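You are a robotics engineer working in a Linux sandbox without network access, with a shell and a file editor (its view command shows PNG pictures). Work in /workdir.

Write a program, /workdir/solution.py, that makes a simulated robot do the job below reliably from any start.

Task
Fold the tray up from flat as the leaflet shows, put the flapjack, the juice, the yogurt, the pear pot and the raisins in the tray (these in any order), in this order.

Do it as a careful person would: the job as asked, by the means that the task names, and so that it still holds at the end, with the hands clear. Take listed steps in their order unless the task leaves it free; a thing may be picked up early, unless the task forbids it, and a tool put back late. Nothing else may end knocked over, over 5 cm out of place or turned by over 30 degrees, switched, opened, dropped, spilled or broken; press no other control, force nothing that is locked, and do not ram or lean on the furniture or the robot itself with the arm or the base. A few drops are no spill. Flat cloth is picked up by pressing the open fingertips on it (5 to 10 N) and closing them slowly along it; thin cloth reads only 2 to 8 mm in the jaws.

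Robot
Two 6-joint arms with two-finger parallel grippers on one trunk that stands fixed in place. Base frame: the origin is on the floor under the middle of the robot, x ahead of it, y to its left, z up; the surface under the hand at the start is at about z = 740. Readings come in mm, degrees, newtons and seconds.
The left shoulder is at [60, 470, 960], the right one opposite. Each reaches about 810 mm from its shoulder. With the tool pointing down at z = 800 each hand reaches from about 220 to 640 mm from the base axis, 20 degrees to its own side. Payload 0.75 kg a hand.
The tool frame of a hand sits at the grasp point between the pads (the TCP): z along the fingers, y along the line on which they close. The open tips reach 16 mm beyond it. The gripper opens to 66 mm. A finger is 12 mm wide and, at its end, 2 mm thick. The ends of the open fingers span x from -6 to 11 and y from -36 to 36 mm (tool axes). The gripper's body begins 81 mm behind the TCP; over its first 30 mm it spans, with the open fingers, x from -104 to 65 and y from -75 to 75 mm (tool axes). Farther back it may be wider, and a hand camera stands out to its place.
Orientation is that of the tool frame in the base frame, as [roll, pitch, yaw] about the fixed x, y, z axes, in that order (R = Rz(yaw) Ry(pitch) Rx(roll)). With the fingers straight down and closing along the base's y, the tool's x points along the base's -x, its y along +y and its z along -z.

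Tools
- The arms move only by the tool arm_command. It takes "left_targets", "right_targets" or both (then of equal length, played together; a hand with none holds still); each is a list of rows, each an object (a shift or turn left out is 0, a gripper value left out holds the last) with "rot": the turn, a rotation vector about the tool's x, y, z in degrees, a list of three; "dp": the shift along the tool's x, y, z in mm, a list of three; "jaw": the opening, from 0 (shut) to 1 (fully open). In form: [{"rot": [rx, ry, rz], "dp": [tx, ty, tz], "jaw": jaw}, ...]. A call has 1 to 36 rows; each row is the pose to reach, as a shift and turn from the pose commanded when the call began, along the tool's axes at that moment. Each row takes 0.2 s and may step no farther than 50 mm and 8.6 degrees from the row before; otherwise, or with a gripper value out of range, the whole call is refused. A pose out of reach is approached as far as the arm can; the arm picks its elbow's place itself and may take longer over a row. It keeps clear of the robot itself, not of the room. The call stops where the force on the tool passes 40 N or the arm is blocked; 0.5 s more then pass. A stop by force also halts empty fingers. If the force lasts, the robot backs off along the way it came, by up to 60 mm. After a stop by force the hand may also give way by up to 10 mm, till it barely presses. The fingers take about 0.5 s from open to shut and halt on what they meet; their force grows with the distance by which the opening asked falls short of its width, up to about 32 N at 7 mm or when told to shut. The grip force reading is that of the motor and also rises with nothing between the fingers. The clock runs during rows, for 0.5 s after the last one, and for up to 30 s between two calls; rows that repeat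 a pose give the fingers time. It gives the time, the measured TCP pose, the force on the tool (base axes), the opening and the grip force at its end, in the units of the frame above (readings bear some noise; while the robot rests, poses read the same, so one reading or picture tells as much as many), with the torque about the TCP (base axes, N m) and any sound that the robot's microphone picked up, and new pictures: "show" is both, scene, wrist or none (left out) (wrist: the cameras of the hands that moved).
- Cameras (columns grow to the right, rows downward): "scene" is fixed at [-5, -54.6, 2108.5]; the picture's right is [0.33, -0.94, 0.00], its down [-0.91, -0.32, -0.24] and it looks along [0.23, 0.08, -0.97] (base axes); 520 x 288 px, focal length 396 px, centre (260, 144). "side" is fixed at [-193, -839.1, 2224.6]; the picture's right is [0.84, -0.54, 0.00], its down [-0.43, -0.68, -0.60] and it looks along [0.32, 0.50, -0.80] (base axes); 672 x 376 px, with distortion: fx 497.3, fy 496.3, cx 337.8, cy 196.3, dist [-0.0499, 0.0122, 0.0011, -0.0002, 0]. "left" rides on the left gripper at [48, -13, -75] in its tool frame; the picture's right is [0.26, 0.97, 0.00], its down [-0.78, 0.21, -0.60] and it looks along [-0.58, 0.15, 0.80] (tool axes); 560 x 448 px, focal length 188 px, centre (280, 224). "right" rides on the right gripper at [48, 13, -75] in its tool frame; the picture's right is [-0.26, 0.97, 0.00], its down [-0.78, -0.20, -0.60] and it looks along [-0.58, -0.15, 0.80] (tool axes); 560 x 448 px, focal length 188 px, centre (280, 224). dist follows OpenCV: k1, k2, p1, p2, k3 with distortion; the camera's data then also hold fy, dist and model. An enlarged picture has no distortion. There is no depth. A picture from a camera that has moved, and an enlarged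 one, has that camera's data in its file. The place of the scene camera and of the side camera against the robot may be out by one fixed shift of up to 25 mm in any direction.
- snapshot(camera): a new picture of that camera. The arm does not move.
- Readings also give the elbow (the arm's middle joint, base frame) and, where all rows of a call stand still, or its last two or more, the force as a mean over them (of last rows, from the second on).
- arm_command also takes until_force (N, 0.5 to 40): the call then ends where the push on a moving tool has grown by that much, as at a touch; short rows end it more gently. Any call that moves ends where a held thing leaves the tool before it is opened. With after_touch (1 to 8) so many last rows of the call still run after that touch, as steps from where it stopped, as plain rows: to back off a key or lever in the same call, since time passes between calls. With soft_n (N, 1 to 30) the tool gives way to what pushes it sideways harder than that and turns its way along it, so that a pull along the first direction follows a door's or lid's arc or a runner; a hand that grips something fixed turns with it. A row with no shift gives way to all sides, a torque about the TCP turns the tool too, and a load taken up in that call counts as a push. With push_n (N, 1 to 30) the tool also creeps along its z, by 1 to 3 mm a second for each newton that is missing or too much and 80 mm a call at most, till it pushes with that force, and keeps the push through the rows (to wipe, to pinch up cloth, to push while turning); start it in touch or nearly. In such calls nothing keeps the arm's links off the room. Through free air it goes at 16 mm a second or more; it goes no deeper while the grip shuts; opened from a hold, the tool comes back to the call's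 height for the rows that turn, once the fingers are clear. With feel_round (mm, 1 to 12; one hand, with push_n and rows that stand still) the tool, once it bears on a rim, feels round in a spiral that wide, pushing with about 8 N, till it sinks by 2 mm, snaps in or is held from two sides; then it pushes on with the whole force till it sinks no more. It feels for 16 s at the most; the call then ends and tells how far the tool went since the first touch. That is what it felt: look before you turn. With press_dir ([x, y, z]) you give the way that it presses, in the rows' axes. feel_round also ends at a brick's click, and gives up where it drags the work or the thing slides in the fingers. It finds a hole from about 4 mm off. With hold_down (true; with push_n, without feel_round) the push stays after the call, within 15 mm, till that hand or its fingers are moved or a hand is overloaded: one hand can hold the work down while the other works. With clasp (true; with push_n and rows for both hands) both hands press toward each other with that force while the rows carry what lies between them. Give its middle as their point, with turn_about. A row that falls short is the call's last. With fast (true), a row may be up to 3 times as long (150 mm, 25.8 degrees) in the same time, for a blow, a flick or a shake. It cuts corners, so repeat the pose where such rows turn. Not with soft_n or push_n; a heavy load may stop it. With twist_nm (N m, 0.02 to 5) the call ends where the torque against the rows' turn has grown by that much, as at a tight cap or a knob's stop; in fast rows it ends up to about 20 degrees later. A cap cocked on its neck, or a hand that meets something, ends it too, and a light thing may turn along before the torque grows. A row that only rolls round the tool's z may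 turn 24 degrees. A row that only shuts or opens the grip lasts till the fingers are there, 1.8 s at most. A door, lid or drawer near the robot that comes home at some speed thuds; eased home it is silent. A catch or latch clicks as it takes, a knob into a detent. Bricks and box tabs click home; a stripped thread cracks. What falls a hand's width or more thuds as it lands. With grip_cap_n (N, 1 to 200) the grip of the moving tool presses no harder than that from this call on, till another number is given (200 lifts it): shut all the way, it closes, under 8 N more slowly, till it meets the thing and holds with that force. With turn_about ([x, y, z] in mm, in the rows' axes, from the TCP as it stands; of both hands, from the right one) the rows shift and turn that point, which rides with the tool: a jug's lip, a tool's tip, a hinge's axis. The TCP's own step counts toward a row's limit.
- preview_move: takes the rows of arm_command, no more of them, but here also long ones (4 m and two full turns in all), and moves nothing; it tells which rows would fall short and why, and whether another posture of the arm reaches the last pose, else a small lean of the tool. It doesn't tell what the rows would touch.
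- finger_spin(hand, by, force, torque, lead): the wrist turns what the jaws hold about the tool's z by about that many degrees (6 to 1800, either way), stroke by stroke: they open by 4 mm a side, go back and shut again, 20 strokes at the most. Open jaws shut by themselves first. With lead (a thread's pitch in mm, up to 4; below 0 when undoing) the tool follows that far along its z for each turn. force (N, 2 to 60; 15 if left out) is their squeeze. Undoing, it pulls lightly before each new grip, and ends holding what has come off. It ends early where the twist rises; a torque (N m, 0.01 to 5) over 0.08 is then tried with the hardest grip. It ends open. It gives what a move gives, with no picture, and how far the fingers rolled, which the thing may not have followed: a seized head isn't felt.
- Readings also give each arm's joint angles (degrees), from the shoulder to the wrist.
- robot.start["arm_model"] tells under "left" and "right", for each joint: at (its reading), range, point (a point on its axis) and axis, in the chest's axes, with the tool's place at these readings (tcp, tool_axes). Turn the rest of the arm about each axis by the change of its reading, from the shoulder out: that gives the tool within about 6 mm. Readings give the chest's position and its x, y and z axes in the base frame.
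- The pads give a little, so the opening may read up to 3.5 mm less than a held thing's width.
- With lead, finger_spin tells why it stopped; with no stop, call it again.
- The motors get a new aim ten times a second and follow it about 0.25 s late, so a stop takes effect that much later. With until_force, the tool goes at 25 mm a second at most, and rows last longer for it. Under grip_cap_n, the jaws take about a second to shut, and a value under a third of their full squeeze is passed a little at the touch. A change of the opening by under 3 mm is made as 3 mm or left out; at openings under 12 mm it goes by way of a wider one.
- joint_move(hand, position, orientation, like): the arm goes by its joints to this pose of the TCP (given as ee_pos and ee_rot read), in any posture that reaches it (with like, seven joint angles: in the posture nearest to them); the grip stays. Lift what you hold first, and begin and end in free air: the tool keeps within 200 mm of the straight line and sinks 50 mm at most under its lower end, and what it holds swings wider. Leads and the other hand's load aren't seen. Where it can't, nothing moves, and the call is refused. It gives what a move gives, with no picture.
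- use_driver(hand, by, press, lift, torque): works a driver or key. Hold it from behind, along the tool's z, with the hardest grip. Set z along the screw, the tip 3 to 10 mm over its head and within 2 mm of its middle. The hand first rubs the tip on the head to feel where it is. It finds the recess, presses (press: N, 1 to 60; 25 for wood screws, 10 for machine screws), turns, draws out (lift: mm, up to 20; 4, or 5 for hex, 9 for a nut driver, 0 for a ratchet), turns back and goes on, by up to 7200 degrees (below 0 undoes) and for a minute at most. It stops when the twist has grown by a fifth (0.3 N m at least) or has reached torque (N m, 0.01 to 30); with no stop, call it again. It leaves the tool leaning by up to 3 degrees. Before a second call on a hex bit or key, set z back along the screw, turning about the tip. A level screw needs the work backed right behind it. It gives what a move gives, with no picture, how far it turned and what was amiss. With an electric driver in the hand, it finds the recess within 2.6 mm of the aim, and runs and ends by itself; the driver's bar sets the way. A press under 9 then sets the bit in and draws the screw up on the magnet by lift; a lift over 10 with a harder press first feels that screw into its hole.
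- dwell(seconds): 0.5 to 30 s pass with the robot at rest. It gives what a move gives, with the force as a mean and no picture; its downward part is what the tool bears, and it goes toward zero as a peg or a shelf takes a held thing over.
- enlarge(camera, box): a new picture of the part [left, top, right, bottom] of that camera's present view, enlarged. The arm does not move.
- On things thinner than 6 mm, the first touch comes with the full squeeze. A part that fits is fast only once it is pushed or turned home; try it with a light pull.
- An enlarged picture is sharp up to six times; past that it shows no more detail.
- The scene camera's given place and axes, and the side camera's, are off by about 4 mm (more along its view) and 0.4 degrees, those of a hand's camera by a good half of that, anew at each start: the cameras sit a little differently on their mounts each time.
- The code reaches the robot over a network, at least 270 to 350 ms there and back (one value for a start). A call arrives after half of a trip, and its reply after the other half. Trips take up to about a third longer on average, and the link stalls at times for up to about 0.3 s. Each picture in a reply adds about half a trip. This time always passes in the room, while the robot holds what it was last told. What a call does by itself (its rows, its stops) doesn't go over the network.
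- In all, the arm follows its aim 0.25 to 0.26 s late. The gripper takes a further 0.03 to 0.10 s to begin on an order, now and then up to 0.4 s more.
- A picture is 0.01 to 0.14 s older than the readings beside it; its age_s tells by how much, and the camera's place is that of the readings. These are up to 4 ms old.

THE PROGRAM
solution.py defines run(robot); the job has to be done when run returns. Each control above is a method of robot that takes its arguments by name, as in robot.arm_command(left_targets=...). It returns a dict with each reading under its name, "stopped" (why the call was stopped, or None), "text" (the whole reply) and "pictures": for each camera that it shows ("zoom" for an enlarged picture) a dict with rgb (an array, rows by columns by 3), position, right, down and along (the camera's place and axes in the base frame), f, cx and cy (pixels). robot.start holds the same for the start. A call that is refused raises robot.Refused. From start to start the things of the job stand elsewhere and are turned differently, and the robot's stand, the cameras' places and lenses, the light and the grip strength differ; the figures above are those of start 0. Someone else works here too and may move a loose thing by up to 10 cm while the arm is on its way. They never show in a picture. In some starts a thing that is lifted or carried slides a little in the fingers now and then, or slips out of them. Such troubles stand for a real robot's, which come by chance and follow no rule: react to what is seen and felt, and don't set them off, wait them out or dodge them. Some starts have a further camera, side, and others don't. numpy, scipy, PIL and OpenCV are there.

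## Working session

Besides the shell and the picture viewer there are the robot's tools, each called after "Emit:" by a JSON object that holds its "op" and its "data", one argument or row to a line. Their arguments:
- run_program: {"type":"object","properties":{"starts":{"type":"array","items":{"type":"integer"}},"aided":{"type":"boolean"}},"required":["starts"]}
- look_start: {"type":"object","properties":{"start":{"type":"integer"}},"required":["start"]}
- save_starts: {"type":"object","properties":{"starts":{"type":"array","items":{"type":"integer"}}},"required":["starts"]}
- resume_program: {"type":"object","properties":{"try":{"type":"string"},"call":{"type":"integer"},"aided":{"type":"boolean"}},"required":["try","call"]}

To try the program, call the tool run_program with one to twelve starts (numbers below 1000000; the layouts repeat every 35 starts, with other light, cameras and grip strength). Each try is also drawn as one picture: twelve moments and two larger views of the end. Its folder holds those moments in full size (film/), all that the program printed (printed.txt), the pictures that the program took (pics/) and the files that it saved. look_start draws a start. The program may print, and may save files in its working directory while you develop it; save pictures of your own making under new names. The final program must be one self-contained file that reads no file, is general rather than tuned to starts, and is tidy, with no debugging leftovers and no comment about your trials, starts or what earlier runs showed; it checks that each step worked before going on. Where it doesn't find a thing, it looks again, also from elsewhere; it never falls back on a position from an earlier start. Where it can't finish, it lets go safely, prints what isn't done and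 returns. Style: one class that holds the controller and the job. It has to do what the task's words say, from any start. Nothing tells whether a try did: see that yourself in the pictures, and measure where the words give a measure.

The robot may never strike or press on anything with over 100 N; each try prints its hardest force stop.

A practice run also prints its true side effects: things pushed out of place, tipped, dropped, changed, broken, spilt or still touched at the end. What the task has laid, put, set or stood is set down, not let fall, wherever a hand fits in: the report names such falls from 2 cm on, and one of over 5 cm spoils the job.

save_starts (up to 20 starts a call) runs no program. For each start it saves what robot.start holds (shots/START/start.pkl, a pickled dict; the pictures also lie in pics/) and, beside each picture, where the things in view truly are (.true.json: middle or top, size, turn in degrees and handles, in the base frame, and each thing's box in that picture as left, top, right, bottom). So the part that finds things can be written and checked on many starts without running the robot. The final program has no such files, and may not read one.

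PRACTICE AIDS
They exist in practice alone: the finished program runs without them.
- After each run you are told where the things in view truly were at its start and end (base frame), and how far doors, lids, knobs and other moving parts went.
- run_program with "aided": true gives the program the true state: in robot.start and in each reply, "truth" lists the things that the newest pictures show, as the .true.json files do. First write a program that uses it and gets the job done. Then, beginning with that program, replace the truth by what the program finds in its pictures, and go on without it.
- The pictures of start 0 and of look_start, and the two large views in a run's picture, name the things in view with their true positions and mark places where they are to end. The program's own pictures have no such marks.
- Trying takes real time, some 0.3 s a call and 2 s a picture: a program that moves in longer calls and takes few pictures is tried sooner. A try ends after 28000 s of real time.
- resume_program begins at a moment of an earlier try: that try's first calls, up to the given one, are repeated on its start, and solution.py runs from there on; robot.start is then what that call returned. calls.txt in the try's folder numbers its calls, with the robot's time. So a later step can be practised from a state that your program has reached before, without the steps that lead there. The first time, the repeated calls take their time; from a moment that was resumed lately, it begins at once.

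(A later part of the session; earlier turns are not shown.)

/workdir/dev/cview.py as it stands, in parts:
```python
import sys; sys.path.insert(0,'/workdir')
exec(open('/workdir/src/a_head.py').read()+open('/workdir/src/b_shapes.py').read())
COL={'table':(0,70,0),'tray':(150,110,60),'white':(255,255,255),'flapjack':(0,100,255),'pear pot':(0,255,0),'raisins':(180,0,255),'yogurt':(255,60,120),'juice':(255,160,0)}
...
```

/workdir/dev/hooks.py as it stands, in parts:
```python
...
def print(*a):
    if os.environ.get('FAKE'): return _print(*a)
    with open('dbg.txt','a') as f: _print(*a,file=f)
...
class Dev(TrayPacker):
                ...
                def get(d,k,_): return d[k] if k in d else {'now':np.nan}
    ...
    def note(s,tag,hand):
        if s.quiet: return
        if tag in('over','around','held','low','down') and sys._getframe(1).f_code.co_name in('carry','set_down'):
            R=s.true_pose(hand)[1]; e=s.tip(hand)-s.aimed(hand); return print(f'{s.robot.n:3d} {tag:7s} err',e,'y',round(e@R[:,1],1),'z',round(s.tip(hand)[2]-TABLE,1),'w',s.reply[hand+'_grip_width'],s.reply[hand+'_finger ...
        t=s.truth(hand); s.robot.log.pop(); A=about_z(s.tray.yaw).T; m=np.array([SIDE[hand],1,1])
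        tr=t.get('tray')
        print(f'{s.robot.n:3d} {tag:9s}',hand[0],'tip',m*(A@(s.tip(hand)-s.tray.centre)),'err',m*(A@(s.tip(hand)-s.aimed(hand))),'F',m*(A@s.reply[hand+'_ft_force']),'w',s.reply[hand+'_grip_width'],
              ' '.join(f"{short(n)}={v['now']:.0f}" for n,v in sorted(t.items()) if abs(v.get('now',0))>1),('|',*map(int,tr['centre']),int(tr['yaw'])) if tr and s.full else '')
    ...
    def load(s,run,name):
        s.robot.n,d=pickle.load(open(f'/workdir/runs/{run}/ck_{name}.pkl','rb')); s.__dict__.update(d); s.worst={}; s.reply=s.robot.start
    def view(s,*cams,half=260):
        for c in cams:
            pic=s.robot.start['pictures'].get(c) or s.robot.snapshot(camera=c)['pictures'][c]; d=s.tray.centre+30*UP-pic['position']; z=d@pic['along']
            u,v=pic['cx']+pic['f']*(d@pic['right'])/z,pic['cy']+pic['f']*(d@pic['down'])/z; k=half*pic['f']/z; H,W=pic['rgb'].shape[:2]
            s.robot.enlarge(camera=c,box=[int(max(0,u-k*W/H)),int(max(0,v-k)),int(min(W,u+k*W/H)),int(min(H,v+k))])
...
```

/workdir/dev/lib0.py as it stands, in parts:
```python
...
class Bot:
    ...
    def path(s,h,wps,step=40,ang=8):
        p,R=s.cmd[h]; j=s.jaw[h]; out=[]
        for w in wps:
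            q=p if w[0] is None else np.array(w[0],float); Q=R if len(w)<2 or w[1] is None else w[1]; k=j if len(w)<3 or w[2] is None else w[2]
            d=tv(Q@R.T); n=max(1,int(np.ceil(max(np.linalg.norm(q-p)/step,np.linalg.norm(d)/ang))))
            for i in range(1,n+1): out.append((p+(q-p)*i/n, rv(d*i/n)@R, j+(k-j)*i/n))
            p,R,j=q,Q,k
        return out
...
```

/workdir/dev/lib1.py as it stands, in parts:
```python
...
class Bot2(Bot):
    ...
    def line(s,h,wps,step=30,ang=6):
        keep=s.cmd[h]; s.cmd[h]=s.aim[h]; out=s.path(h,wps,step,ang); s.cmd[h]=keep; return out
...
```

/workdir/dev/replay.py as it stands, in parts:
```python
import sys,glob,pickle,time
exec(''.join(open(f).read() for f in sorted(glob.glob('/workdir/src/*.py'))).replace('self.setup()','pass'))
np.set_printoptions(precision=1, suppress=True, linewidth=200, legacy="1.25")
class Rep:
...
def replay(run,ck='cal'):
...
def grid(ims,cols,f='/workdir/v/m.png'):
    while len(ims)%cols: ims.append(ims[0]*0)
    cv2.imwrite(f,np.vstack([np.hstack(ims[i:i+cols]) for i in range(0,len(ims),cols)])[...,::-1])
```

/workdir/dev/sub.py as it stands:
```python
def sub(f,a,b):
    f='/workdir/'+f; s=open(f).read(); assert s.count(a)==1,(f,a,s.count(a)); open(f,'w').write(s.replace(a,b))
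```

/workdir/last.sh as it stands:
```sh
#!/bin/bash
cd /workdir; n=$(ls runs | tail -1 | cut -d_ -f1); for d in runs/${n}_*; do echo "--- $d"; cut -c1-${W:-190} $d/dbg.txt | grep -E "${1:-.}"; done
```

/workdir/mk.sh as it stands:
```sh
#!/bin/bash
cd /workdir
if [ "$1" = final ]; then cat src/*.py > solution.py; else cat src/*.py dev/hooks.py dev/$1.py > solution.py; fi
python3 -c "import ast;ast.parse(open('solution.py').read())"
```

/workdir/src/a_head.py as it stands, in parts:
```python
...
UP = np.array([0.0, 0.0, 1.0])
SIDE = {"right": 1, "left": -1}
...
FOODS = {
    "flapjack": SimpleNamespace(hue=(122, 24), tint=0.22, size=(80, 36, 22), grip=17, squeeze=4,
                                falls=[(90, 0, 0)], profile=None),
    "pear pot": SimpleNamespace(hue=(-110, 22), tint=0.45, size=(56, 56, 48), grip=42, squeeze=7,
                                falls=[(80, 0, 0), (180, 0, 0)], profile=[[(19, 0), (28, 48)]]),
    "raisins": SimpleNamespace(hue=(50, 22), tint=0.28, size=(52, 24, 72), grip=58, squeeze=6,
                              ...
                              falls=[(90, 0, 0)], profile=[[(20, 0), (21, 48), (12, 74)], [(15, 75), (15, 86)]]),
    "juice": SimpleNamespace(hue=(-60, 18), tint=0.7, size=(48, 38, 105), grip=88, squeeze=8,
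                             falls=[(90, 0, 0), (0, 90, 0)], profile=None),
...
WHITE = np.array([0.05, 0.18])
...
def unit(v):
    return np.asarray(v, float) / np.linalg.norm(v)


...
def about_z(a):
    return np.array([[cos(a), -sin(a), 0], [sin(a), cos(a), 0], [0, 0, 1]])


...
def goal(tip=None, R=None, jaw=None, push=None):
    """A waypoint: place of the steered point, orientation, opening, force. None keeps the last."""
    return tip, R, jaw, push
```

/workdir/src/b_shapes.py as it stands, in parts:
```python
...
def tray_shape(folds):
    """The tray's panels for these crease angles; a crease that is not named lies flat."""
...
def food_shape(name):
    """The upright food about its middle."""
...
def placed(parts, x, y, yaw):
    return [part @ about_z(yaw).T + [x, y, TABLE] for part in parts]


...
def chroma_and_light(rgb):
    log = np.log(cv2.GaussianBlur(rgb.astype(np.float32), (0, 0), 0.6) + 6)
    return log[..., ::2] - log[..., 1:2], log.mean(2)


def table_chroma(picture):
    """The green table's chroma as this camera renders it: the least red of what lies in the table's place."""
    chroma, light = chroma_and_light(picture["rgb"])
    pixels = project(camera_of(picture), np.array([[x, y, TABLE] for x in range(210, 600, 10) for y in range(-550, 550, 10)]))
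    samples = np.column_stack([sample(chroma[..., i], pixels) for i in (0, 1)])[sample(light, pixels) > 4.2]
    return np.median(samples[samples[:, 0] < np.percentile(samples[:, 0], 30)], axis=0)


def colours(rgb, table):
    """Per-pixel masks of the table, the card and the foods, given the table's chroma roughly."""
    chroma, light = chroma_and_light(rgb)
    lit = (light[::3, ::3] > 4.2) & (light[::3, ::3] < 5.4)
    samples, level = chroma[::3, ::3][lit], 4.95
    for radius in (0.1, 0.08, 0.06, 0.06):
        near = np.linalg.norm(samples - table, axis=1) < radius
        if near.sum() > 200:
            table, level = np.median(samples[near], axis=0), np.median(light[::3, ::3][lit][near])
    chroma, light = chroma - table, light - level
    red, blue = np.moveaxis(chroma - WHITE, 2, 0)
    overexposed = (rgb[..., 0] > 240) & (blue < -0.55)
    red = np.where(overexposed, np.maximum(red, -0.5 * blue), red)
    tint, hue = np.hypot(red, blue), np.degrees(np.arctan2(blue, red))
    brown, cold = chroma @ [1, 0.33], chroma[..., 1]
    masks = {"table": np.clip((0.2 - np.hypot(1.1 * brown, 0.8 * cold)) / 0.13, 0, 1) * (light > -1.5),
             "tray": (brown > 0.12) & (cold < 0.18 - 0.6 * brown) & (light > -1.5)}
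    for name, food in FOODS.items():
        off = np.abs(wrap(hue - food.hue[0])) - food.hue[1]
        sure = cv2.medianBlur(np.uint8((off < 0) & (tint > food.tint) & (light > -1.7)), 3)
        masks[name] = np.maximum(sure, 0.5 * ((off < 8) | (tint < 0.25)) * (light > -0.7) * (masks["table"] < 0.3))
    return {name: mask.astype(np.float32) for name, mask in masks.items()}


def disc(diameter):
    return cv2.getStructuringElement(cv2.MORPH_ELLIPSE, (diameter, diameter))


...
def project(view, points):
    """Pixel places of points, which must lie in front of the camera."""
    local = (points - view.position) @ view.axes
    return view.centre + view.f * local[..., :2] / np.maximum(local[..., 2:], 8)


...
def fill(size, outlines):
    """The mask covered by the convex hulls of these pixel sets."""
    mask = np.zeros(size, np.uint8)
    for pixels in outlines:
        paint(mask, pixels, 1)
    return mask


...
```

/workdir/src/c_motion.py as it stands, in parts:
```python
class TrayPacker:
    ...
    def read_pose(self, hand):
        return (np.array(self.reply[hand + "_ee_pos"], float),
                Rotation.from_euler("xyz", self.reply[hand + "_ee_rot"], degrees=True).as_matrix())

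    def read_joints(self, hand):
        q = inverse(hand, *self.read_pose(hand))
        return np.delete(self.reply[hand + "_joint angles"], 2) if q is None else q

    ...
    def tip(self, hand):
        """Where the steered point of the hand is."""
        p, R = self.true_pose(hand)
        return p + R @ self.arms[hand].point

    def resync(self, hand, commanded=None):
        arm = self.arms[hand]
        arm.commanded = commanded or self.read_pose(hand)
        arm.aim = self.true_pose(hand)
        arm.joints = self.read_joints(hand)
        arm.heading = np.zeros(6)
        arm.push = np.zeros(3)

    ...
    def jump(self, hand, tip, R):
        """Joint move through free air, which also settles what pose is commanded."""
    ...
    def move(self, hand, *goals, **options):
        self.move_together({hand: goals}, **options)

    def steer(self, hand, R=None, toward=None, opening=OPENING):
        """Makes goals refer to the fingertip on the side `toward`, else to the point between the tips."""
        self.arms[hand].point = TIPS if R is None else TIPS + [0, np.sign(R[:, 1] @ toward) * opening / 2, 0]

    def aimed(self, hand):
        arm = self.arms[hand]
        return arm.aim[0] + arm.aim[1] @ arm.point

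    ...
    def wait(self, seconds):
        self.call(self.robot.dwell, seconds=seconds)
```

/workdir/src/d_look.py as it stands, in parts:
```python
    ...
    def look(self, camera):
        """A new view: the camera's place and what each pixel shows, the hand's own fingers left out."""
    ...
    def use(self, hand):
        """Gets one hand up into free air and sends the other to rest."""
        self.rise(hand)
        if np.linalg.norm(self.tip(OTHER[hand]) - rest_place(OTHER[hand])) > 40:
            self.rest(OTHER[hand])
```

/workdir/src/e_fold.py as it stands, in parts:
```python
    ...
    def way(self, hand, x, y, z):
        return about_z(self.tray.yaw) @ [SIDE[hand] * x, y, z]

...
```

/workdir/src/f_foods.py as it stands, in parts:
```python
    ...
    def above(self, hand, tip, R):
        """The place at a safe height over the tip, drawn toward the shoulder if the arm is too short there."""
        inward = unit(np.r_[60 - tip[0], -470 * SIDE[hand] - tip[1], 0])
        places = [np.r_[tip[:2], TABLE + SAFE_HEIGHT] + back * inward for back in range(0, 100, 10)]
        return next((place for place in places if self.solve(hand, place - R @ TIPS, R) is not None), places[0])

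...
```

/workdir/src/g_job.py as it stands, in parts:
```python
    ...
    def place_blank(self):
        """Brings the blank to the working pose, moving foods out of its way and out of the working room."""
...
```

```bash
cd /workdir && cat > dev/k5.py <<'EOF'
def drag(self, hand, way, R, force):
    self.use(hand)
    self.jump(hand, self.above(hand, way[0], R), R); print(R)
    self.move(hand, goal(way[0] + 70 * UP, R, 3), goal(way[0] + 12 * UP), free=True)
    self.move(hand, goal(way[0]), goal(push=-force * UP), step=3); self.note('down',hand)
    for a, b in zip(way, way[1:]):
        self.move(hand, goal(b, push=force * (0.5 * unit(b - a) - UP)), step=10); print(self.tip(hand), self.tip(hand)-b, self.reply[hand+'_ft_force'], self.read_joints(hand))
    self.view('side')
    raise KeyError
Dev.drag=drag
def exp(j):
    j.load('074_start35','108'); j.full=True
    try: j.place_blank()
    except KeyError: pass
EOF
./mk.sh k5
```

```text
(no output)
```

Emit:
{"op": "resume_program", "data": {
  "try": "074_start35",
  "call": 108,
  "aided": true
}}

```text
start 35: the program ran to its end; ended at 267 s after 43 calls; force stops 1, the hardest at 40 N; side effects: none; picture: runs/075_start35/film.png
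truly, at the start (base frame, mm): tray middle [395.0, -49.0, 741.0], turned -124.0 degrees; flapjack middle [586.0, -163.0, 751.0], turned 88.0 degrees; tray inside top [398.0, -51.0, 743.0], turned -124.0 degrees; juice middle [325.0, 346.0, 792.0], turned 179.0 degrees; yogurt middle [283.0, -332.0, 783.0], turned 152.0 degrees; pear pot middle [494.0, -319.0, 764.0], turned 117.0 degrees; raisins middle [524.0, 276.0, 776.0], turned 59.0 degrees; tray right back ear middle [400.0, -226.0, 741.0], turned to 0.0 degrees (shut 90.0, open 0.0); tray right wall top middle [301.0, -191.0, 741.0], turned to 0.0 degrees (shut 90.0, open 0.0); tray right outer wall middle [318.0, -166.0, 741.0], turned to 0.0 degrees (shut 90.0, open 0.0); tray right inner wall middle [285.0, -215.0, 741.0], turned to 0.0 degrees (shut 90.0, open 0.0); tray back wall middle [481.0, -106.0, 741.0], turned to 0.0 degrees (shut 90.0, open 0.0); tray right front ear middle [231.0, -113.0, 741.0], turned to 0.0 degrees (shut 90.0, open 0.0); tray front wall middle [309.0, 8.0, 741.0], turned to 0.0 degrees (shut 90.0, open 0.0); tray left front ear middle [390.0, 127.0, 741.0], turned to 0.0 degrees (shut 90.0, open 0.0); tray left outer wall middle [472.0, 68.0, 741.0], turned to 0.0 degrees (shut 90.0, open 0.0)
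truly, at the end (base frame, mm): tray middle [421.0, -61.0, 741.0], turned -90.0 degrees; flapjack middle [397.0, -582.0, 751.0], turned 88.0 degrees; tray inside top [425.0, -61.0, 743.0], turned -90.0 degrees; juice middle [275.0, 281.0, 792.0], turned 179.0 degrees; yogurt middle [316.0, -480.0, 783.0], turned 153.0 degrees; pear pot middle [479.0, -480.0, 764.0], turned 117.0 degrees; raisins middle [516.0, 364.0, 776.0], turned 59.0 degrees; tray left inner wall middle [422.0, 138.0, 742.0], turned to 0.0 degrees (shut 90.0, open 0.0); tray left back ear middle [523.0, 83.0, 742.0], turned to 0.0 degrees (shut 90.0, open 0.0); tray left wall top middle [421.0, 108.0, 741.0], turned to -0.0 degrees (shut 90.0, open 0.0); tray left outer wall middle [421.0, 79.0, 742.0], turned to 0.0 degrees (shut 90.0, open 0.0); tray left front ear middle [320.0, 83.0, 742.0], turned to 0.1 degrees (shut 90.0, open 0.0); tray back wall middle [524.0, -62.0, 742.0], turned to 0.0 degrees (shut 90.0, open 0.0); tray front wall middle [318.0, -61.0, 742.0], turned to 0.0 degrees (shut 90.0, open 0.0); tray right inner wall middle [420.0, -261.0, 742.0], turned to 0.0 degrees (shut 90.0, open 0.0); tray right wall top middle [420.0, -231.0, 742.0], turned to -0.0 degrees (shut 90.0, open 0.0)
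truly, parts that move: tray right back ear turns from 90 (shut) to 0 (open) degrees: 0 at the start, 0 to 0 on the way, 0 at the end; tray right wall top turns from 90 (shut) to 0 (open) degrees: 0 at the start, 0 to 0 on the way, -0 at the end; tray right outer wall turns from 90 (shut) to 0 (open) degrees: 0 at the start, 0 to 0 on the way, 0 at the end; tray right inner wall turns from 90 (shut) to 0 (open) degrees: 0 at the start, 0 to 0.1 on the way, 0 at the end; tray back wall turns from 90 (shut) to 0 (open) degrees: 0 at the start, 0 to 0 on the way, 0 at the end; tray right front ear turns from 90 (shut) to 0 (open) degrees: 0 at the start, 0 to 0 on the way, 0 at the end; tray front wall turns from 90 (shut) to 0 (open) degrees: 0 at the start, 0 to 0 on the way, 0 at the end; tray left front ear turns from 90 (shut) to 0 (open) degrees: 0 at the start, 0 to 0.1 on the way, 0.1 at the end
```

```bash
cd /workdir && ./last.sh
```

```text
--- runs/075_start35
CARRY flapjack 108
PLAN flapjack right w 36 lean 20 gcost 28 cost 52 from [ 590.5 -163.8  751. ] to [ 400. -580.  751.] spin 0 lift 25 75 t 195.3
115 held    err [-0.3  0.7 -2.4] y 0.3 z 2.7 w 35.8 5.5
118 low     err [ 0.5 -1.6  0.8] y -0.6 z 15.4 w 35.8 5.3
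119 down    err [ 0.1 -1.1  1.3] y -0.2 z 2.4 w 35.8 5.3
  seen flapjack [ 399.4 -582.4  751. ] 88 1.0 0.91 true [397.0, -582.0, 751.0] 88.0 0
DRAG right [ 211.7 -168.5  740. ] [ 368.  -271.6  740. ] [-0.5  0.  -0.9] 0
[[-0.7  0.5 -0.5]
 [ 0.5  0.8  0. ]
 [ 0.4 -0.3 -0.9]]
127 down      r tip [200.7 -90.9   2. ] err [-1.9  1.   2. ] F [ 0.   0.9 25. ] w 1.7  ('|', 395, -49, 741, -124)
[ 228.3 -184.   742.6] [-1.1  5.1  2.6] [-3.5, 9.0, 7.7] [ 46.7  33.2 111.2  23.8  57.6  60.9]
[ 247.3 -200.6  742.5] [-1.8  7.3  2.5] [-14.4, 6.5, 19.4] [ 42.9  33.5 110.7  22.2  58.8  58.3]
[ 262.9 -212.8  742.7] [-7.4 12.2  2.7] [-19.4, 8.3, 20.2] [ 39.8  34.4 109.2  21.   60.9  56.5]
[ 283.  -226.1  742.7] [-10.   13.8   2.7] [-22.2, 8.3, 22.9] [ 36.5  35.5 106.9  19.2  63.   54.3]
[ 306.  -238.2  742.5] [-11.1  14.5   2.5] [-24.6, 8.7, 25.1] [ 33.2  36.8 104.1  17.6  64.9  52.8]
   !! 133 stopped in row 3 (right hand): the force on the tool passed its limit at 40 N (the readings are from after the stop); the commanded pose is now the measured one
SETBACK a move ended early: stopped in row 3 (right hand): the force on the tool passed its limit at 40 N (the readings are from after the stop); the commanded pose is now the measured one
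BLANK right meant [ 400.6  -51.1 -123.7] seen [449.  -61.9] -102.3 [443.0, -60.0, 742.0] -102.0 t 245.8
DRAG left [581.8 116.5 740. ] [508.9 146.9 740. ] [ 0.2 -0.2 -1. ] 0
[[ 0.5 -0.9  0.2]
 [-0.8 -0.5 -0.2]
 [ 0.2 -0.1 -1. ]]
142 down      l tip [202.9  91.2   1.5] err [ 0.3 -0.7  1.5] F [-0.9  1.9 12.5] w 3.1  ('|', 443, -60, 742, -102)
[567.4 124.  741.4] [-4.5  2.   1.4] [12.3, -7.4, 7.2] [ 33.2  57.6  56.1   3.3  54.3 153.6]
[558.5 128.5 741.3] [-3.4  1.4  1.3] [13.0, -8.3, 6.7] [ 33.3  55.3  60.8   3.4  51.9 153.6]
[547.4 134.  741.3] [-4.2  2.1  1.3] [10.8, -8.1, 5.6] [ 33.5  52.7  66.    3.4  49.4 153.6]
[537.1 138.7 741.4] [-4.1  2.4  1.4] [10.4, -7.1, 6.1] [ 33.7  50.6  70.1   3.4  47.4 153.7]
[525.9 143.4 741.4] [-4.6  3.2  1.4] [11.0, -6.7, 5.7] [ 34.   48.5  74.6   3.5  45.2 153.7]
[515.7 147.2 741.2] [-4.2  3.4  1.2] [10.1, -6.0, 6.3] [ 34.3  46.7  78.4   3.4  43.2 153.8]
[504.9 150.6 741.4] [-4.   3.7  1.4] [9.6, -4.7, 6.3] [ 34.6  45.   81.7   3.7  41.7 154.2]
```

```bash
cd /workdir && grep -n -A8 "CARRY juice" runs/074_start36/dbg.txt | tail -12 | cut -c1-200; cat dev/mont.py; cat > /tmp/o.py <<'EOF'
exec(open('/workdir/dev/replay.py').read())
st,log=pickle.load(open('/workdir/runs/074_start36/log.pkl','rb'))
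print([ (n,kw['camera']) for n,k,kw,rep in log if 590<n<650])
pickle.dump((st,[l for l in log if l[0]<660]),open('/workdir/runs/074_start36/log.pkl','wb'))
EOF
python3 /tmp/o.py
```

```text
183-FOLLOW right [390.5 -37.  -93.1] [(array([390.2, -38. , -93.1]), 0.98, 200), (array([390.2, -38. , -93.1]), 0.98, 200)] 15105 15105
184-FOLLOW right [390.2 -38.  -93.1] [(array([392.6, -38.3, -93. ]), 0.89, 201), (array([392.6, -38.3, -93. ]), 0.89, 201)] 15246 15246
--
186:CARRY juice 622
187-SETBACK the juice is not in sight
188-FOLLOW right [390.1 -38.1 -93.1] [(array([390.2, -38. , -93.1]), 0.98, 197), (array([390.2, -38. , -93.1]), 0.98, 197)] 15376 15376
189-SETBACK the juice is not in sight
190-FOLLOW right [390.2 -38.  -93.1] [(array([390.2, -38.1, -93.1]), 0.99, 199), (array([390.2, -38.1, -93.1]), 0.99, 199)] 15514 15514
191-SETBACK the juice is not in sight
192-FOLLOW right [390.2 -38.1 -93.1] [(array([390. , -38.1, -93.1]), 0.98, 198), (array([390. , -38.1, -93.1]), 0.98, 198)] 15599 15599
193-SETBACK the juice is not in sight
194-FOLLOW right [390.  -38.1 -93.1] [(array([390.2, -38. , -93.1]), 0.99, 198), (array([390.2, -38. , -93.1]), 0.99, 198)] 15464 15464
import sys
from PIL import Image
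ims=[Image.open(p).convert('RGB') for p in sys.argv[1:]]
w=max(i.width for i in ims); h=max(i.height for i in ims); c=min(len(ims),3 if len(ims)!=4 else 2)
W=Image.new('RGB',(w*c,h*((len(ims)+c-1)//c)))
for i,im in enumerate(ims): W.paste(im,((i%c)*w,(i//c)*h))
W.save('/workdir/v/a.png')
[(591, 'right'), (597, 'right'), (600, 'left'), (602, 'left'), (609, 'left'), (615, 'left'), (618, 'right'), (620, 'right'), (622, 'right'), (625, 'left'), (627, 'left'), (630, 'right'), (632, 'right'), (635, 'left'), (637, 'left'), (640, 'right'), (642, 'right'), (645, 'left'), (647, 'left')]
```

```bash
cd /workdir && sed -n 172,186p runs/074_start36/dbg.txt | cut -c1-200; cat > /tmp/o.py <<'EOF'
exec(open('/workdir/dev/replay.py').read())
st,log=pickle.load(open('/workdir/runs/074_start36/log.pkl','rb'))
n,d=pickle.load(open('/workdir/runs/074_start36/ck_622.pkl','rb'))
ims=[];ms=[]
for n,k,kw,rep in log:
    if n in(602,615,618,622):
        rgb=rep['pictures'][kw['camera']]['rgb']; m=colours(rgb,d['chroma'][kw['camera']]); ims.append(rgb[40:340,130:430]); ms.append(np.uint8(np.dstack([m['juice'],m['table'],m['tray']])*255)[40:340,130:430])
grid(ims+ms,4,'/workdir/v/a.png')
EOF
python3 /tmp/o.py
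```

```text
FOLLOW right [391.6 -37.9 -93.2] [(array([390.3, -37.8, -93. ]), 0.82, 238), (array([390.3, -37.8, -93. ]), 0.82, 238)] 31227 31227
592 low     err [-0.5  0.6 -0.4] y 0.6 z 43.7 w 40.2 6.0
593 down    err [-0.2  0.8  2. ] y 0.8 z 32.6 w 40.3 5.9
  seen yogurt [358.5 -90.7 783. ] -3 1.0 0.83 true [363.0, -95.0, 786.0] 172.0 0
CARRY juice 597
PLAN juice left w 38 lean 0 gcost 3 cost 5 from [300.2 378.9 792.5] to [362.2  18.8 795.3] spin 37 lift 25 85 t 1252.1
607 held    err [ 0.1  0.9 -0.3] y 0.7 z 71.7 w 37.4 6.3
FOLLOW left [390.3 -37.8 -93. ] [(array([390.5, -37. , -93.1]), 0.85, 234), (array([390.5, -37. , -93.1]), 0.85, 234)] 20577 20577
610 low     err [-1.3  0.2 -3.2] y 0.1 z 83.3 w 37.4 6.4
611 down    err [-0.9 -0.5  0.3] y -0.5 z 73.2 w 37.5 7.0
  seen juice [362.5  19.6 795.3] 177 1.0 0.95 true [370.0, 14.0, 795.0] 176.0 0
FOLLOW right [390.5 -37.  -93.1] [(array([390.2, -38. , -93.1]), 0.98, 200), (array([390.2, -38. , -93.1]), 0.98, 200)] 15105 15105
FOLLOW right [390.2 -38.  -93.1] [(array([392.6, -38.3, -93. ]), 0.89, 201), (array([392.6, -38.3, -93. ]), 0.89, 201)] 15246 15246
FOLLOW right [392.6 -38.3 -93. ] [(array([390.1, -38.1, -93.1]), 1.0, 201), (array([390.1, -38.1, -93.1]), 1.0, 201)] 17032 17032
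CARRY juice 622
```

View /workdir/v/a.png

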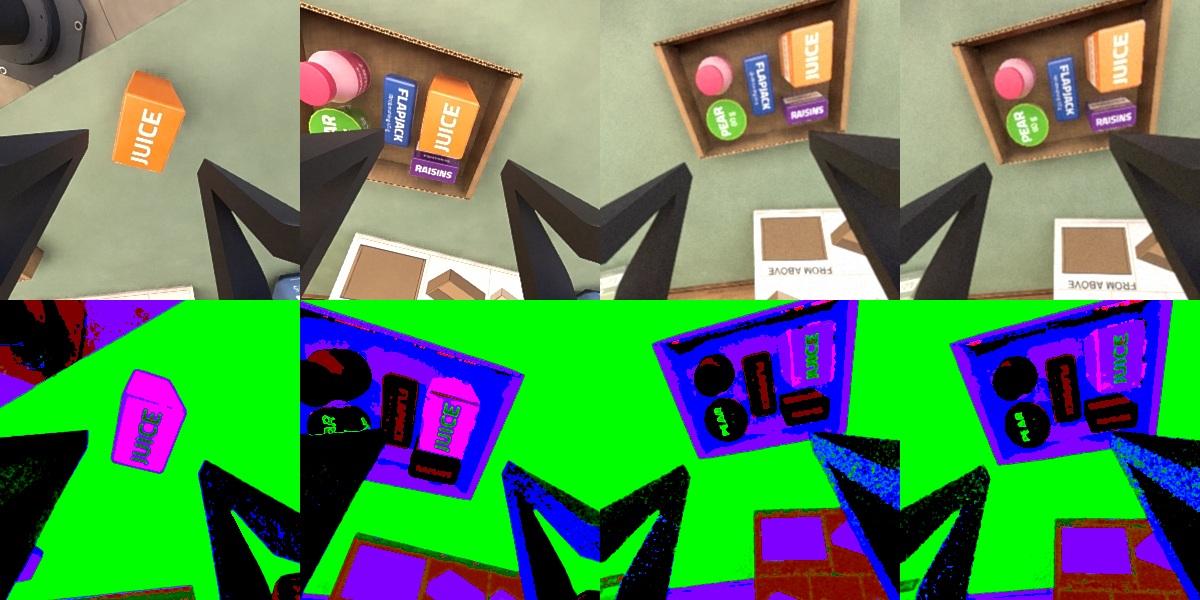

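```bash
cd /workdir && cat > dev/j1.py <<'EOF'
exec(open('/workdir/dev/replay.py').read())
H={'j':np.zeros((150,150)),'c':np.zeros((150,150))}; rows=[]
for f in sorted(glob.glob('runs/0[57][4-9]_*/ck_folded.pkl'))+sorted(glob.glob('runs/059_start[137]*/ck_slid.pkl')):
    run=f.split('/')[1]; st,log=pickle.load(open(f'runs/{run}/log.pkl','rb')); r=Rep(); r.start=st; N,d=pickle.load(open(f,'rb'))
    j=TrayPacker.__new__(TrayPacker); j.robot=r; j.__dict__.update(d)
    if 'scene' in st.get('pictures',{}): j.chroma={c:table_chroma(p) for c,p in st['pictures'].items()}
    for n,k,kw,rep in log[::2]:
        if k!='snapshot' or kw['camera'] not in SIDE: continue
        T={t['name']:t for t in rep.get('truth',[])}
        if not T: continue
        r.cur=rep; h=kw['camera']; j.arms[h].jaw=66; v=j.look(h); rgb=rep['pictures'][h]['rgb']
        ch,li=chroma_and_light(rgb); tb=v.masks['table']>.9
        if tb.sum()<2000: continue
        ch=ch-np.median(ch[tb],0); li=li-np.median(li[tb]); red,blue=np.moveaxis(ch-WHITE,2,0); tint=np.hypot(red,blue); R=li+(2*ch[...,0]-ch[...,1])/3
        jm=np.zeros(li.shape,np.uint8)
        if 'juice' in T: jm=fill(li.shape,[project(v,np.array(T['juice']['centre'])+p@about_z(T['juice']['yaw']).T) for p in food_shape('juice')])
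        sets={'j':cv2.erode(jm,disc(9))*(v.masks['tray']>0)}
        if 'tray' in T: sets['c']=fill(li.shape,[project(v,p) for p in placed(tray_shape({}),*T['tray']['centre'][:2],T['tray']['yaw'])])*(1-cv2.dilate(jm,disc(25)))*(v.masks['tray']>0)
        for k,m in sets.items():
            m=m>0
            if m.sum()>150: rows.append((run,n,k,np.c_[tint[m],R[m],rgb[...,0][m]][::max(1,m.sum()//1500)])); H[k]+=np.histogram2d(R[m],tint[m],150,[[-1.5,1.5],[0,2]])[0]/m.sum()
    del log
pickle.dump(rows,open('data/juice.pkl','wb'))
f=lambda h:np.uint8(np.clip(np.log10(h+1e-9)+3,0,3)*85)
im=cv2.resize(np.dstack([f(H['c']),f(H['c']),f(H['j'])])[::-1],None,fx=4,fy=4,interpolation=0)
for t in(.5,.7,1): cv2.line(im,(int(t*300),0),(int(t*300),600),(90,90,90))
for t in(-.5,0,.5,1): cv2.line(im,(0,int(300-t*200)),(600,int(300-t*200)),(90,90,90))
cv2.imwrite('v/a.png',im)
EOF
time python3 dev/j1.py
```

```text
real	1m5.226s
user	1m1.990s
sys	0m1.675s
```

View /workdir/v/a.png

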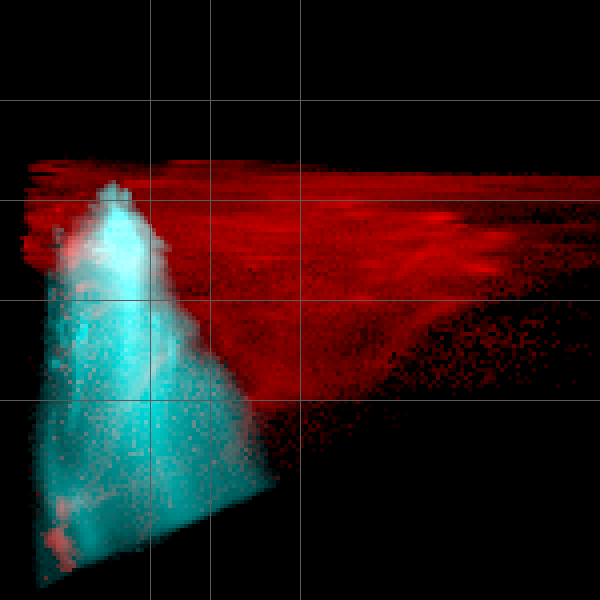

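```bash
cd /workdir && cat dev/foodeval.py; cat dev/sub.py; grep -A14 "STEP raise_end ('left'" runs/074_start36/dbg.txt | cut -c1-200 | sed -E 's/(r[bf]e)=[-0-9]+ ?//g'; grep -A9 "391 stopped" runs/074_start36/dbg.txt | cut -c1-200
```

```text
# recognition of the foods in all hand views of some runs: python3 dev/foodeval.py SRC RUN...
import sys,glob,pickle,time
exec(''.join(open(f).read() for f in sorted(glob.glob(f'/workdir/{sys.argv[1]}/*.py'))))
np.set_printoptions(precision=2, suppress=True, linewidth=200, legacy="1.25")
class Rep:
    def snapshot(s,camera): return s.cur
R={n:[] for n in FOODS}
for run in sys.argv[2:]:
    st,log=pickle.load(open(f'/workdir/runs/{run}/log.pkl','rb')); n0,d=pickle.load(open(f'/workdir/runs/{run}/ck_survey.pkl','rb')); n1,d1=pickle.load(open(f'/workdir/runs/{run}/ck_slid.pkl','rb')); n2,d2=pickle.load(open(f'/workdir/runs/{run}/ck_folded.pkl','rb'))
    j=TrayPacker.__new__(TrayPacker); j.robot=Rep(); j.__dict__.update(d); j.chroma={c:table_chroma(p) for c,p in st['pictures'].items()}
    for n,k,kw,rep in log[9:]:
        h=kw['camera']
        if h not in SIDE or n1<n<n2: continue
        if n>n2: j.tray=d2['tray']
        j.robot.cur=rep; v=j.look(h)
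        for t in rep['truth']:
            if t['name'] in FOODS:
                j.foods={}; ok=j.recognise(t['name'],[v]); f=j.foods.get(t['name']); e=np.linalg.norm(f.position-t['centre']) if ok else np.nan
                R[t['name']].append([ok,e,f.score if ok else np.nan])
                if e>12: print(run,n,t['name'],round(e),round(f.score,2),upright(f))
for n,r in R.items(): r=np.array(r,float); print(n,len(r),r[:,0].sum(),np.nanpercentile(r[:,1],[50,90]),np.nanmean(r[:,2]).round(3))
def sub(f,a,b):
    f='/workdir/'+f; s=open(f).read(); assert s.count(a)==1,(f,a,s.count(a)); open(f,'w').write(s.replace(a,b))
STEP raise_end ('left',)
362 under     l tip [219.2   0.2   5. ] err [-0.8  0.2  0. ] F [ 2.1 -3.5  1.8] w 66.0 bw=80 fw=83 lbe=78 lfe=78 liw=5 lwt=17 
364 curled    l tip [168.5   2.4  36.7] err [ 4.8  2.4 -0.2] F [ 7.5 -2.9  3.3] w 66.0 bw=80 fw=83 lbe=78 lfe=78 liw=16 low=11 lwt=62 
366 low       l tip [187.   -0.3   9.5] err [ 0.7 -0.3  0.5] F [0.6 0.5 1. ] w 66.0 bw=80 fw=83 lbe=78 lfe=78 liw=8 low=2 lwt=36 
368 under2    l tip [165.3   2.3  13.6] err [11.9  2.3 -5.7] F [13.9 -4.8  2.1] w 66.0 bw=80 fw=83 lbe=78 lfe=78 liw=7 low=15 lwt=46 
370 end up    l tip [113.7   1.6  42.1] err [ 3.   1.6 -0. ] F [ 9.1 -2.9  3.8] w 66.0 bw=80 fw=81 lbe=92 lfe=93 liw=6 low=91 lwt=30 
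INSPECT left 378 [392.2 -38.7 -90.5] 0.65 [83 84 80 84 47 41 35] [396.0, -43.0] -92.0 [80 79 81 81 ? ? 6] t 793.4
STEP lock_end ('left',)
381 square    l tip [71.6 72.9 31.1] err [  1.6  -5.1 -10.9] F [-5.9 14.5  2.8] w 66.0 bw=92 fw=81 lbe=89 liw=6 low=49 lwt=30 
385 square    l tip [ 67.1 -74.7  47. ] err [-2.9  3.3  5. ] F [ 4.5 -6.5 -3.5] w 66.0 bw=88 fw=92 lfe=89 liw=6 low=48 lwt=30 
   !! 391 stopped in row 27 (left hand): the held thing left the tool; the commanded pose is now the measured one
394 low       l tip [98.8  3.7 23.4] err [-4.2  3.7 12.4] F [ 4.7 -3.3  0.9] w 28.2 bw=86 fw=91 lbe=90 lfe=90 liw=48 low=89 lwt=98 
396 pinched   l tip [102.3   4.7  23.6] err [-7.5  4.7 11.6] F [-7.1  4.7 -2. ] w 19.6 bw=86 fw=91 lbe=90 lfe=90 liw=64 low=89 lwt=96 
398 eased     l tip [101.8   6.4  30.7] err [-0.5  1.7  7.1] F [ 0.4 -0.4 -2.4] w 18.2 bw=86 fw=91 lbe=90 lfe=90 liw=72 low=89 lwt=91 
SETBACK the left inner wall does not close
   !! 391 stopped in row 27 (left hand): the held thing left the tool; the commanded pose is now the measured one
394 low       l tip [98.8  3.7 23.4] err [-4.2  3.7 12.4] F [ 4.7 -3.3  0.9] w 28.2 bw=86 fw=91 lbe=90 lfe=90 liw=48 low=89 lwt=98 rbe=78 rfe=79 
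396 pinched   l tip [102.3   4.7  23.6] err [-7.5  4.7 11.6] F [-7.1  4.7 -2. ] w 19.6 bw=86 fw=91 lbe=90 lfe=90 liw=64 low=89 lwt=96 rbe=78 rfe=79 
398 eased     l tip [101.8   6.4  30.7] err [-0.5  1.7  7.1] F [ 0.4 -0.4 -2.4] w 18.2 bw=86 fw=91 lbe=90 lfe=90 liw=72 low=89 lwt=91 rbe=78 rfe=79 
SETBACK the left inner wall does not close
INSPECT left 407 [392.6 -42.9 -92.4] 0.71 [86 81 91 82 50 36 59] [398.0, -48.0] -93.0 [86 85 91 88 ? ? 38] t 852.1
STEP lock_end ('left',)
410 square    l tip [73.1 71.9 29. ] err [  3.1  -6.1 -13. ] F [-4.2 10.4  3. ] w 66.0 bw=92 fw=90 lbe=89 lfe=88 liw=38 low=48 lwt=57 rbe=78 rfe=79 
414 square    l tip [ 68.3 -73.   46.5] err [-1.7  5.   4.5] F [ 4.  -5.2 -3. ] w 66.0 bw=88 fw=92 lfe=89 liw=38 low=48 lwt=57 rbe=78 rfe=79 
421 low       l tip [101.5  -0.6  12.2] err [-1.5 -0.6  1.2] F [ 3.4 -4.5  2.6] w 29.9 bw=86 fw=91 lbe=90 lfe=90 liw=63 low=89 lwt=94 rbe=78 rfe=79 
```

```bash
cd /workdir && cat > dev/k6.py <<'EOF'
def exp(j):
    j.load('074_start36','378'); j.full=True; print(j.robot.start['text'][:1500])
    for h in SIDE: print(h,'old cmd',j.arms[h].commanded[0],'read',j.read_pose(h)[0]); j.resync(h)
    j.wait(2)
    for h in SIDE: print(h,'read',j.read_pose(h)[0])
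    for h in SIDE:
        j.steer(h); a=j.aimed(h)
        for dz in (90,70,80):
            j.move(h,goal(a+dz*UP,jaw=40)); print(h,dz,'err',j.tip(h)-j.aimed(h),'dq',np.round(j.read_joints(h)-j.arms[h].joints,2).tolist())
        R=j.arms[h].aim[1]; j.jump(h,a+100*UP,R)
        for dz in (110,70,80):
            j.move(h,goal(a+dz*UP,jaw=40)); print(h,dz,'after jump err',j.tip(h)-j.aimed(h),'dq',np.round(j.read_joints(h)-j.arms[h].joints,2).tolist())
EOF
./mk.sh k6
python3 - <<'EOF'
import sys; sys.path.insert(0,'/workdir/dev')
from sub import sub
import shutil; shutil.copytree('/workdir/src','/workdir/dev/src_bak_074')
sub('src/a_head.py','hue=(-60, 18), tint=0.7,','hue=(-60, 18), tint=0.4,')
sub('src/b_shapes.py','''    for name, food in FOODS.items():
        off =''','''    dull = (np.abs(hue + 60) < 18) & (tint + 0.31 * light < 0.6)
    for name, food in FOODS.items():
        off =''')
sub('src/b_shapes.py','& (light > -1.7)), 3)','& (light > -1.7) & ~dull), 3)')
EOF
R="074_start18 074_start36 074_start37 074_start40 059_start32 054_start3"; (python3 dev/foodeval.py dev/src_bak_074 $R; python3 dev/foodeval.py src $R) > /tmp/fe.txt 2>&1 &
```

```text
(no output)
```

Emit:
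{"op": "resume_program", "data": {
  "try": "074_start36",
  "call": 391,
  "aided": true
}}

```text
start 36: the program ran to its end; ended at 848 s after 15 calls; force stops 0; side effects: none; picture: runs/076_start36/film.png
truly, at the start (base frame, mm): tray middle [399.0, -74.0, 741.0], turned -62.0 degrees; flapjack middle [432.0, -434.0, 751.0], turned 78.0 degrees; tray inside top [403.0, -73.0, 743.0], turned -62.0 degrees; juice middle [460.0, 288.0, 792.0], turned 140.0 degrees; yogurt middle [666.0, -228.0, 783.0], turned 173.0 degrees; pear pot middle [323.0, -331.0, 764.0], turned -133.0 degrees; raisins middle [444.0, 427.0, 776.0], turned 57.0 degrees; tray right front ear middle [376.0, -250.0, 741.0], turned to 0.0 degrees (shut 90.0, open 0.0); tray right outer wall middle [464.0, -198.0, 741.0], turned to 0.0 degrees (shut 90.0, open 0.0); tray front wall middle [308.0, -122.0, 741.0], turned to 0.0 degrees (shut 90.0, open 0.0); tray right wall top middle [478.0, -225.0, 741.0], turned to 0.0 degrees (shut 90.0, open 0.0); tray right inner wall middle [492.0, -251.0, 741.0], turned to 0.0 degrees (shut 90.0, open 0.0); tray left inner wall middle [306.0, 102.0, 741.0], turned to 0.0 degrees (shut 90.0, open 0.0); tray left wall top middle [320.0, 76.0, 741.0], turned to 0.0 degrees (shut 90.0, open 0.0); tray left outer wall middle [334.0, 49.0, 741.0], turned to 0.0 degrees (shut 90.0, open 0.0); tray left front ear middle [242.0, 6.0, 741.0], turned to 0.0 degrees (shut 90.0, open 0.0)
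truly, at the end (base frame, mm): tray middle [401.0, -75.0, 741.0], turned -92.0 degrees; flapjack middle [400.0, -546.0, 751.0], turned 75.0 degrees; tray inside top [405.0, -75.0, 743.0], turned -92.0 degrees; juice middle [313.0, 373.0, 792.0], turned 139.0 degrees; yogurt middle [522.0, -526.0, 783.0], turned 173.0 degrees; pear pot middle [302.0, -465.0, 764.0], turned -134.0 degrees; raisins middle [444.0, 427.0, 776.0], turned 57.0 degrees; tray left inner wall middle [406.0, 55.0, 807.0], turned to 28.7 degrees (shut 90.0, open 0.0); tray left wall top middle [407.0, 73.0, 784.0], turned to 55.6 degrees (shut 90.0, open 0.0); tray left outer wall middle [406.0, 56.0, 761.0], turned to 48.1 degrees (shut 90.0, open 0.0); tray left front ear middle [363.0, 38.0, 766.0], turned to 88.0 degrees (shut 90.0, open 0.0); tray left back ear middle [449.0, 37.0, 769.0], turned to 84.3 degrees (shut 90.0, open 0.0); tray front wall middle [325.0, -72.0, 768.0], turned to 90.6 degrees (shut 90.0, open 0.0); tray back wall middle [480.0, -78.0, 768.0], turned to 86.5 degrees (shut 90.0, open 0.0); tray right front ear middle [355.0, -190.0, 766.0], turned to 78.9 degrees (shut 90.0, open 0.0); tray right back ear middle [442.0, -193.0, 769.0], turned to 77.9 degrees (shut 90.0, open 0.0)
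truly, parts that move: tray right front ear turns from 90 (shut) to 0 (open) degrees: 0 at the start, -49.8 to 139.6 on the way, 78.9 at the end; tray right outer wall turns from 90 (shut) to 0 (open) degrees: 0 at the start, 0 to 0.2 on the way, 0.1 at the end; tray front wall turns from 90 (shut) to 0 (open) degrees: 0 at the start, 0 to 152.1 on the way, 90.6 at the end; tray right wall top turns from 90 (shut) to 0 (open) degrees: 0 at the start, 0 to 1.3 on the way, 1 at the end; tray right inner wall turns from 90 (shut) to 0 (open) degrees: 0 at the start, 0 to 0 on the way, 0 at the end; tray left inner wall turns from 90 (shut) to 0 (open) degrees: 0 at the start, 0 to 54.2 on the way, 28.7 at the end; tray left wall top turns from 90 (shut) to 0 (open) degrees: 0 at the start, 0 to 99 on the way, 55.6 at the end; tray left outer wall turns from 90 (shut) to 0 (open) degrees: 0 at the start, 0 to 90.8 on the way, 48.1 at the end
```

```bash
cd /workdir && ./last.sh; cat /tmp/fe.txt
```

```text
--- runs/076_start36
t: 828.6
left_ee_pos: [400.3, 46.6, 773.8]
left_ee_rot: [-175.4, 0.9, -176.8]
left_ft_force: [2.6, -2.1, 2.6]
left_wrist_torque: [0.12, 0.05, -0.02]
left_grip_width: 29.0
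left_finger_force: 1.5
left_joint angles: [50.5, 48.4, 0.0, 69.7, 2.4, 57.6, 52.4]
left_elbow: [227.9, 266.0, 1114.1]
right_ee_pos: [394.5, -83.7, 758.1]
right_ee_rot: [179.9, -23.8, 90.2]
right_ft_force: [-1.0, -3.2, 7.3]
right_wrist_torque: [0.04, -0.11, -0.05]
right_grip_width: 24.4
right_finger_force: 0.0
right_joint angles: [42.4, 40.1, 0.0, 94.3, 32.9, 33.3, 106.4]
right_elbow: [236.1, -309.0, 1150.9]
left joints allow a turn about the tool's z of: [220.0, -120.0]
chest position: [-0.4, 0.1, 960.0]
chest axes: [[1.0, 0.0, 0.0002], [0.0, 1.0, 0.0], [-0.0002, 0.0, 1.0]]
stopped in row 27 (left hand): the held thing left the tool; the commanded pose is now the measured one
right old cmd [380.1 -94.2 732.4] read [394.5 -83.7 758.1]
left old cmd [399.2 103.  987.5] read [400.3  46.6 773.8]
right read [394.6 -83.7 758.2]
left read [400.3  46.6 773.9]
right 90 err [2.5 1.4 7.4] dq [-0.1, -0.67, -0.24, 0.07, 0.07, -0.04]
right 70 err [ 4.   1.9 10.8] dq [-0.07, -1.14, -0.1, -0.19, -0.26, 0.22]
right 80 err [2.8 0.5 7.8] dq [-0.18, -0.72, -0.32, -0.19, 0.39, 0.12]
right 110 after jump err [-0.  -1.1 -1.5] dq [0.01, 0.36, -0.51, -0.63, 0.78, 0.63]
right 70 after jump err [0.8 0.3 0.2] dq [0.03, 0.26, -0.66, -0.62, 0.66, 0.71]
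right 80 after jump err [-0.8 -0.4 -3.3] dq [0.05, 0.5, -0.31, -0.3, 0.41, 0.41]
left 90 err [ 2.2 -2.3  6.5] dq [0.01, -0.8, 0.18, -0.08, -0.67, 0.02]
left 70 err [ 2.6 -3.6 12.2] dq [0.04, -1.28, -0.06, -0.03, -0.32, 0.04]
left 80 err [ 1.6 -2.2  7. ] dq [0.02, -0.62, -0.26, -0.02, 0.01, 0.09]
left 110 after jump err [-0.2  0.3 -1.7] dq [0.01, 0.2, -0.02, 0.07, 0.03, -0.17]
left 70 after jump err [-0.4 -1.  -0.9] dq [0.08, 0.16, -0.13, 0.18, -0.05, -0.15]
left 80 after jump err [-1.6  0.5 -7.2] dq [0.1, 0.8, -0.05, 0.12, -0.06, -0.07]
074_start18 34 pear pot 15 0.71 False
074_start18 44 raisins 33 0.66 False
074_start18 79 yogurt 34 0.67 False
074_start36 36 juice 14 0.88 True
074_start36 44 juice 14 0.93 True
074_start36 44 raisins 15 0.97 True
074_start36 46 raisins 14 0.85 True
074_start36 48 juice 14 0.96 True
074_start36 48 raisins 15 0.87 True
074_start36 50 juice 14 0.96 True
074_start36 50 raisins 15 0.72 True
074_start36 62 juice 14 0.96 True
074_start36 80 flapjack 12 0.7 True
074_start36 564 raisins 14 0.97 True
074_start36 566 raisins 14 0.96 True
074_start36 600 juice 14 0.96 True
074_start36 602 juice 14 0.95 True
074_start36 615 raisins 22 0.67 False
074_start36 630 pear pot 17 0.75 False
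074_start40 39 pear pot 13 0.79 True
074_start40 77 yogurt 13 0.95 True
074_start40 97 pear pot 12 0.91 True
074_start40 106 pear pot 14 0.95 True
074_start40 121 flapjack 14 0.95 True
074_start40 121 pear pot 14 0.96 True
074_start40 141 flapjack 13 0.94 True
074_start40 141 pear pot 14 0.95 True
074_start40 143 flapjack 12 0.89 True
074_start40 143 pear pot 14 0.96 True
074_start40 152 flapjack 13 0.95 True
074_start40 152 pear pot 14 0.94 True
074_start40 517 flapjack 14 0.94 True
074_start40 517 pear pot 14 0.97 True
074_start40 519 flapjack 13 0.85 True
074_start40 519 pear pot 16 0.76 True
074_start40 535 pear pot 14 0.95 True
074_start40 537 pear pot 15 0.97 True
074_start40 568 yogurt 13 0.97 True
074_start40 570 yogurt 13 0.94 True
074_start40 606 raisins 15 0.65 False
059_start32 532 juice 45 0.68 False
054_start3 26 yogurt 31 0.73 False
flapjack 331 135.0 [5.03 9.52] 0.891
pear pot 331 110.0 [ 4.67 12.73] 0.864
raisins 331 70.0 [ 5.31 14.24] 0.863
yogurt 331 77.0 [5.04 8.71] 0.87
juice 331 45.0 [ 6.39 13.83] 0.882
074_start18 34 pear pot 15 0.71 False
074_start18 44 raisins 33 0.66 False
074_start18 79 yogurt 34 0.67 False
074_start36 36 juice 14 0.88 True
074_start36 44 juice 14 0.93 True
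074_start36 44 raisins 15 0.97 True
074_start36 46 raisins 14 0.85 True
074_start36 48 juice 14 0.96 True
074_start36 48 raisins 15 0.87 True
074_start36 50 juice 14 0.96 True
074_start36 50 raisins 15 0.72 True
074_start36 62 juice 14 0.96 True
074_start36 80 flapjack 12 0.7 True
074_start36 564 raisins 14 0.97 True
074_start36 566 raisins 14 0.96 True
074_start36 600 juice 14 0.96 True
074_start36 602 juice 14 0.95 True
074_start36 615 raisins 22 0.67 False
074_start36 630 pear pot 17 0.75 False
074_start40 39 pear pot 13 0.79 True
074_start40 77 yogurt 13 0.95 True
074_start40 97 pear pot 12 0.91 True
074_start40 106 pear pot 14 0.95 True
074_start40 121 flapjack 14 0.95 True
074_start40 121 pear pot 14 0.96 True
074_start40 141 flapjack 13 0.94 True
074_start40 141 pear pot 14 0.95 True
074_start40 143 flapjack 12 0.89 True
074_start40 143 pear pot 14 0.96 True
074_start40 152 flapjack 13 0.95 True
074_start40 152 pear pot 14 0.94 True
074_start40 517 flapjack 14 0.94 True
074_start40 517 pear pot 14 0.97 True
074_start40 519 flapjack 13 0.85 True
074_start40 519 pear pot 16 0.76 True
074_start40 535 pear pot 14 0.95 True
074_start40 537 pear pot 15 0.97 True
074_start40 568 yogurt 13 0.97 True
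074_start40 570 yogurt 13 0.94 True
074_start40 606 raisins 15 0.65 False
059_start32 532 juice 45 0.68 False
054_start3 26 yogurt 31 0.73 False
flapjack 331 135.0 [5.03 9.52] 0.891
pear pot 331 110.0 [ 4.67 12.73] 0.865
raisins 331 70.0 [ 5.31 14.24] 0.864
yogurt 331 77.0 [5.04 8.71] 0.869
juice 331 52.0 [ 6.38 13.68] 0.864
```

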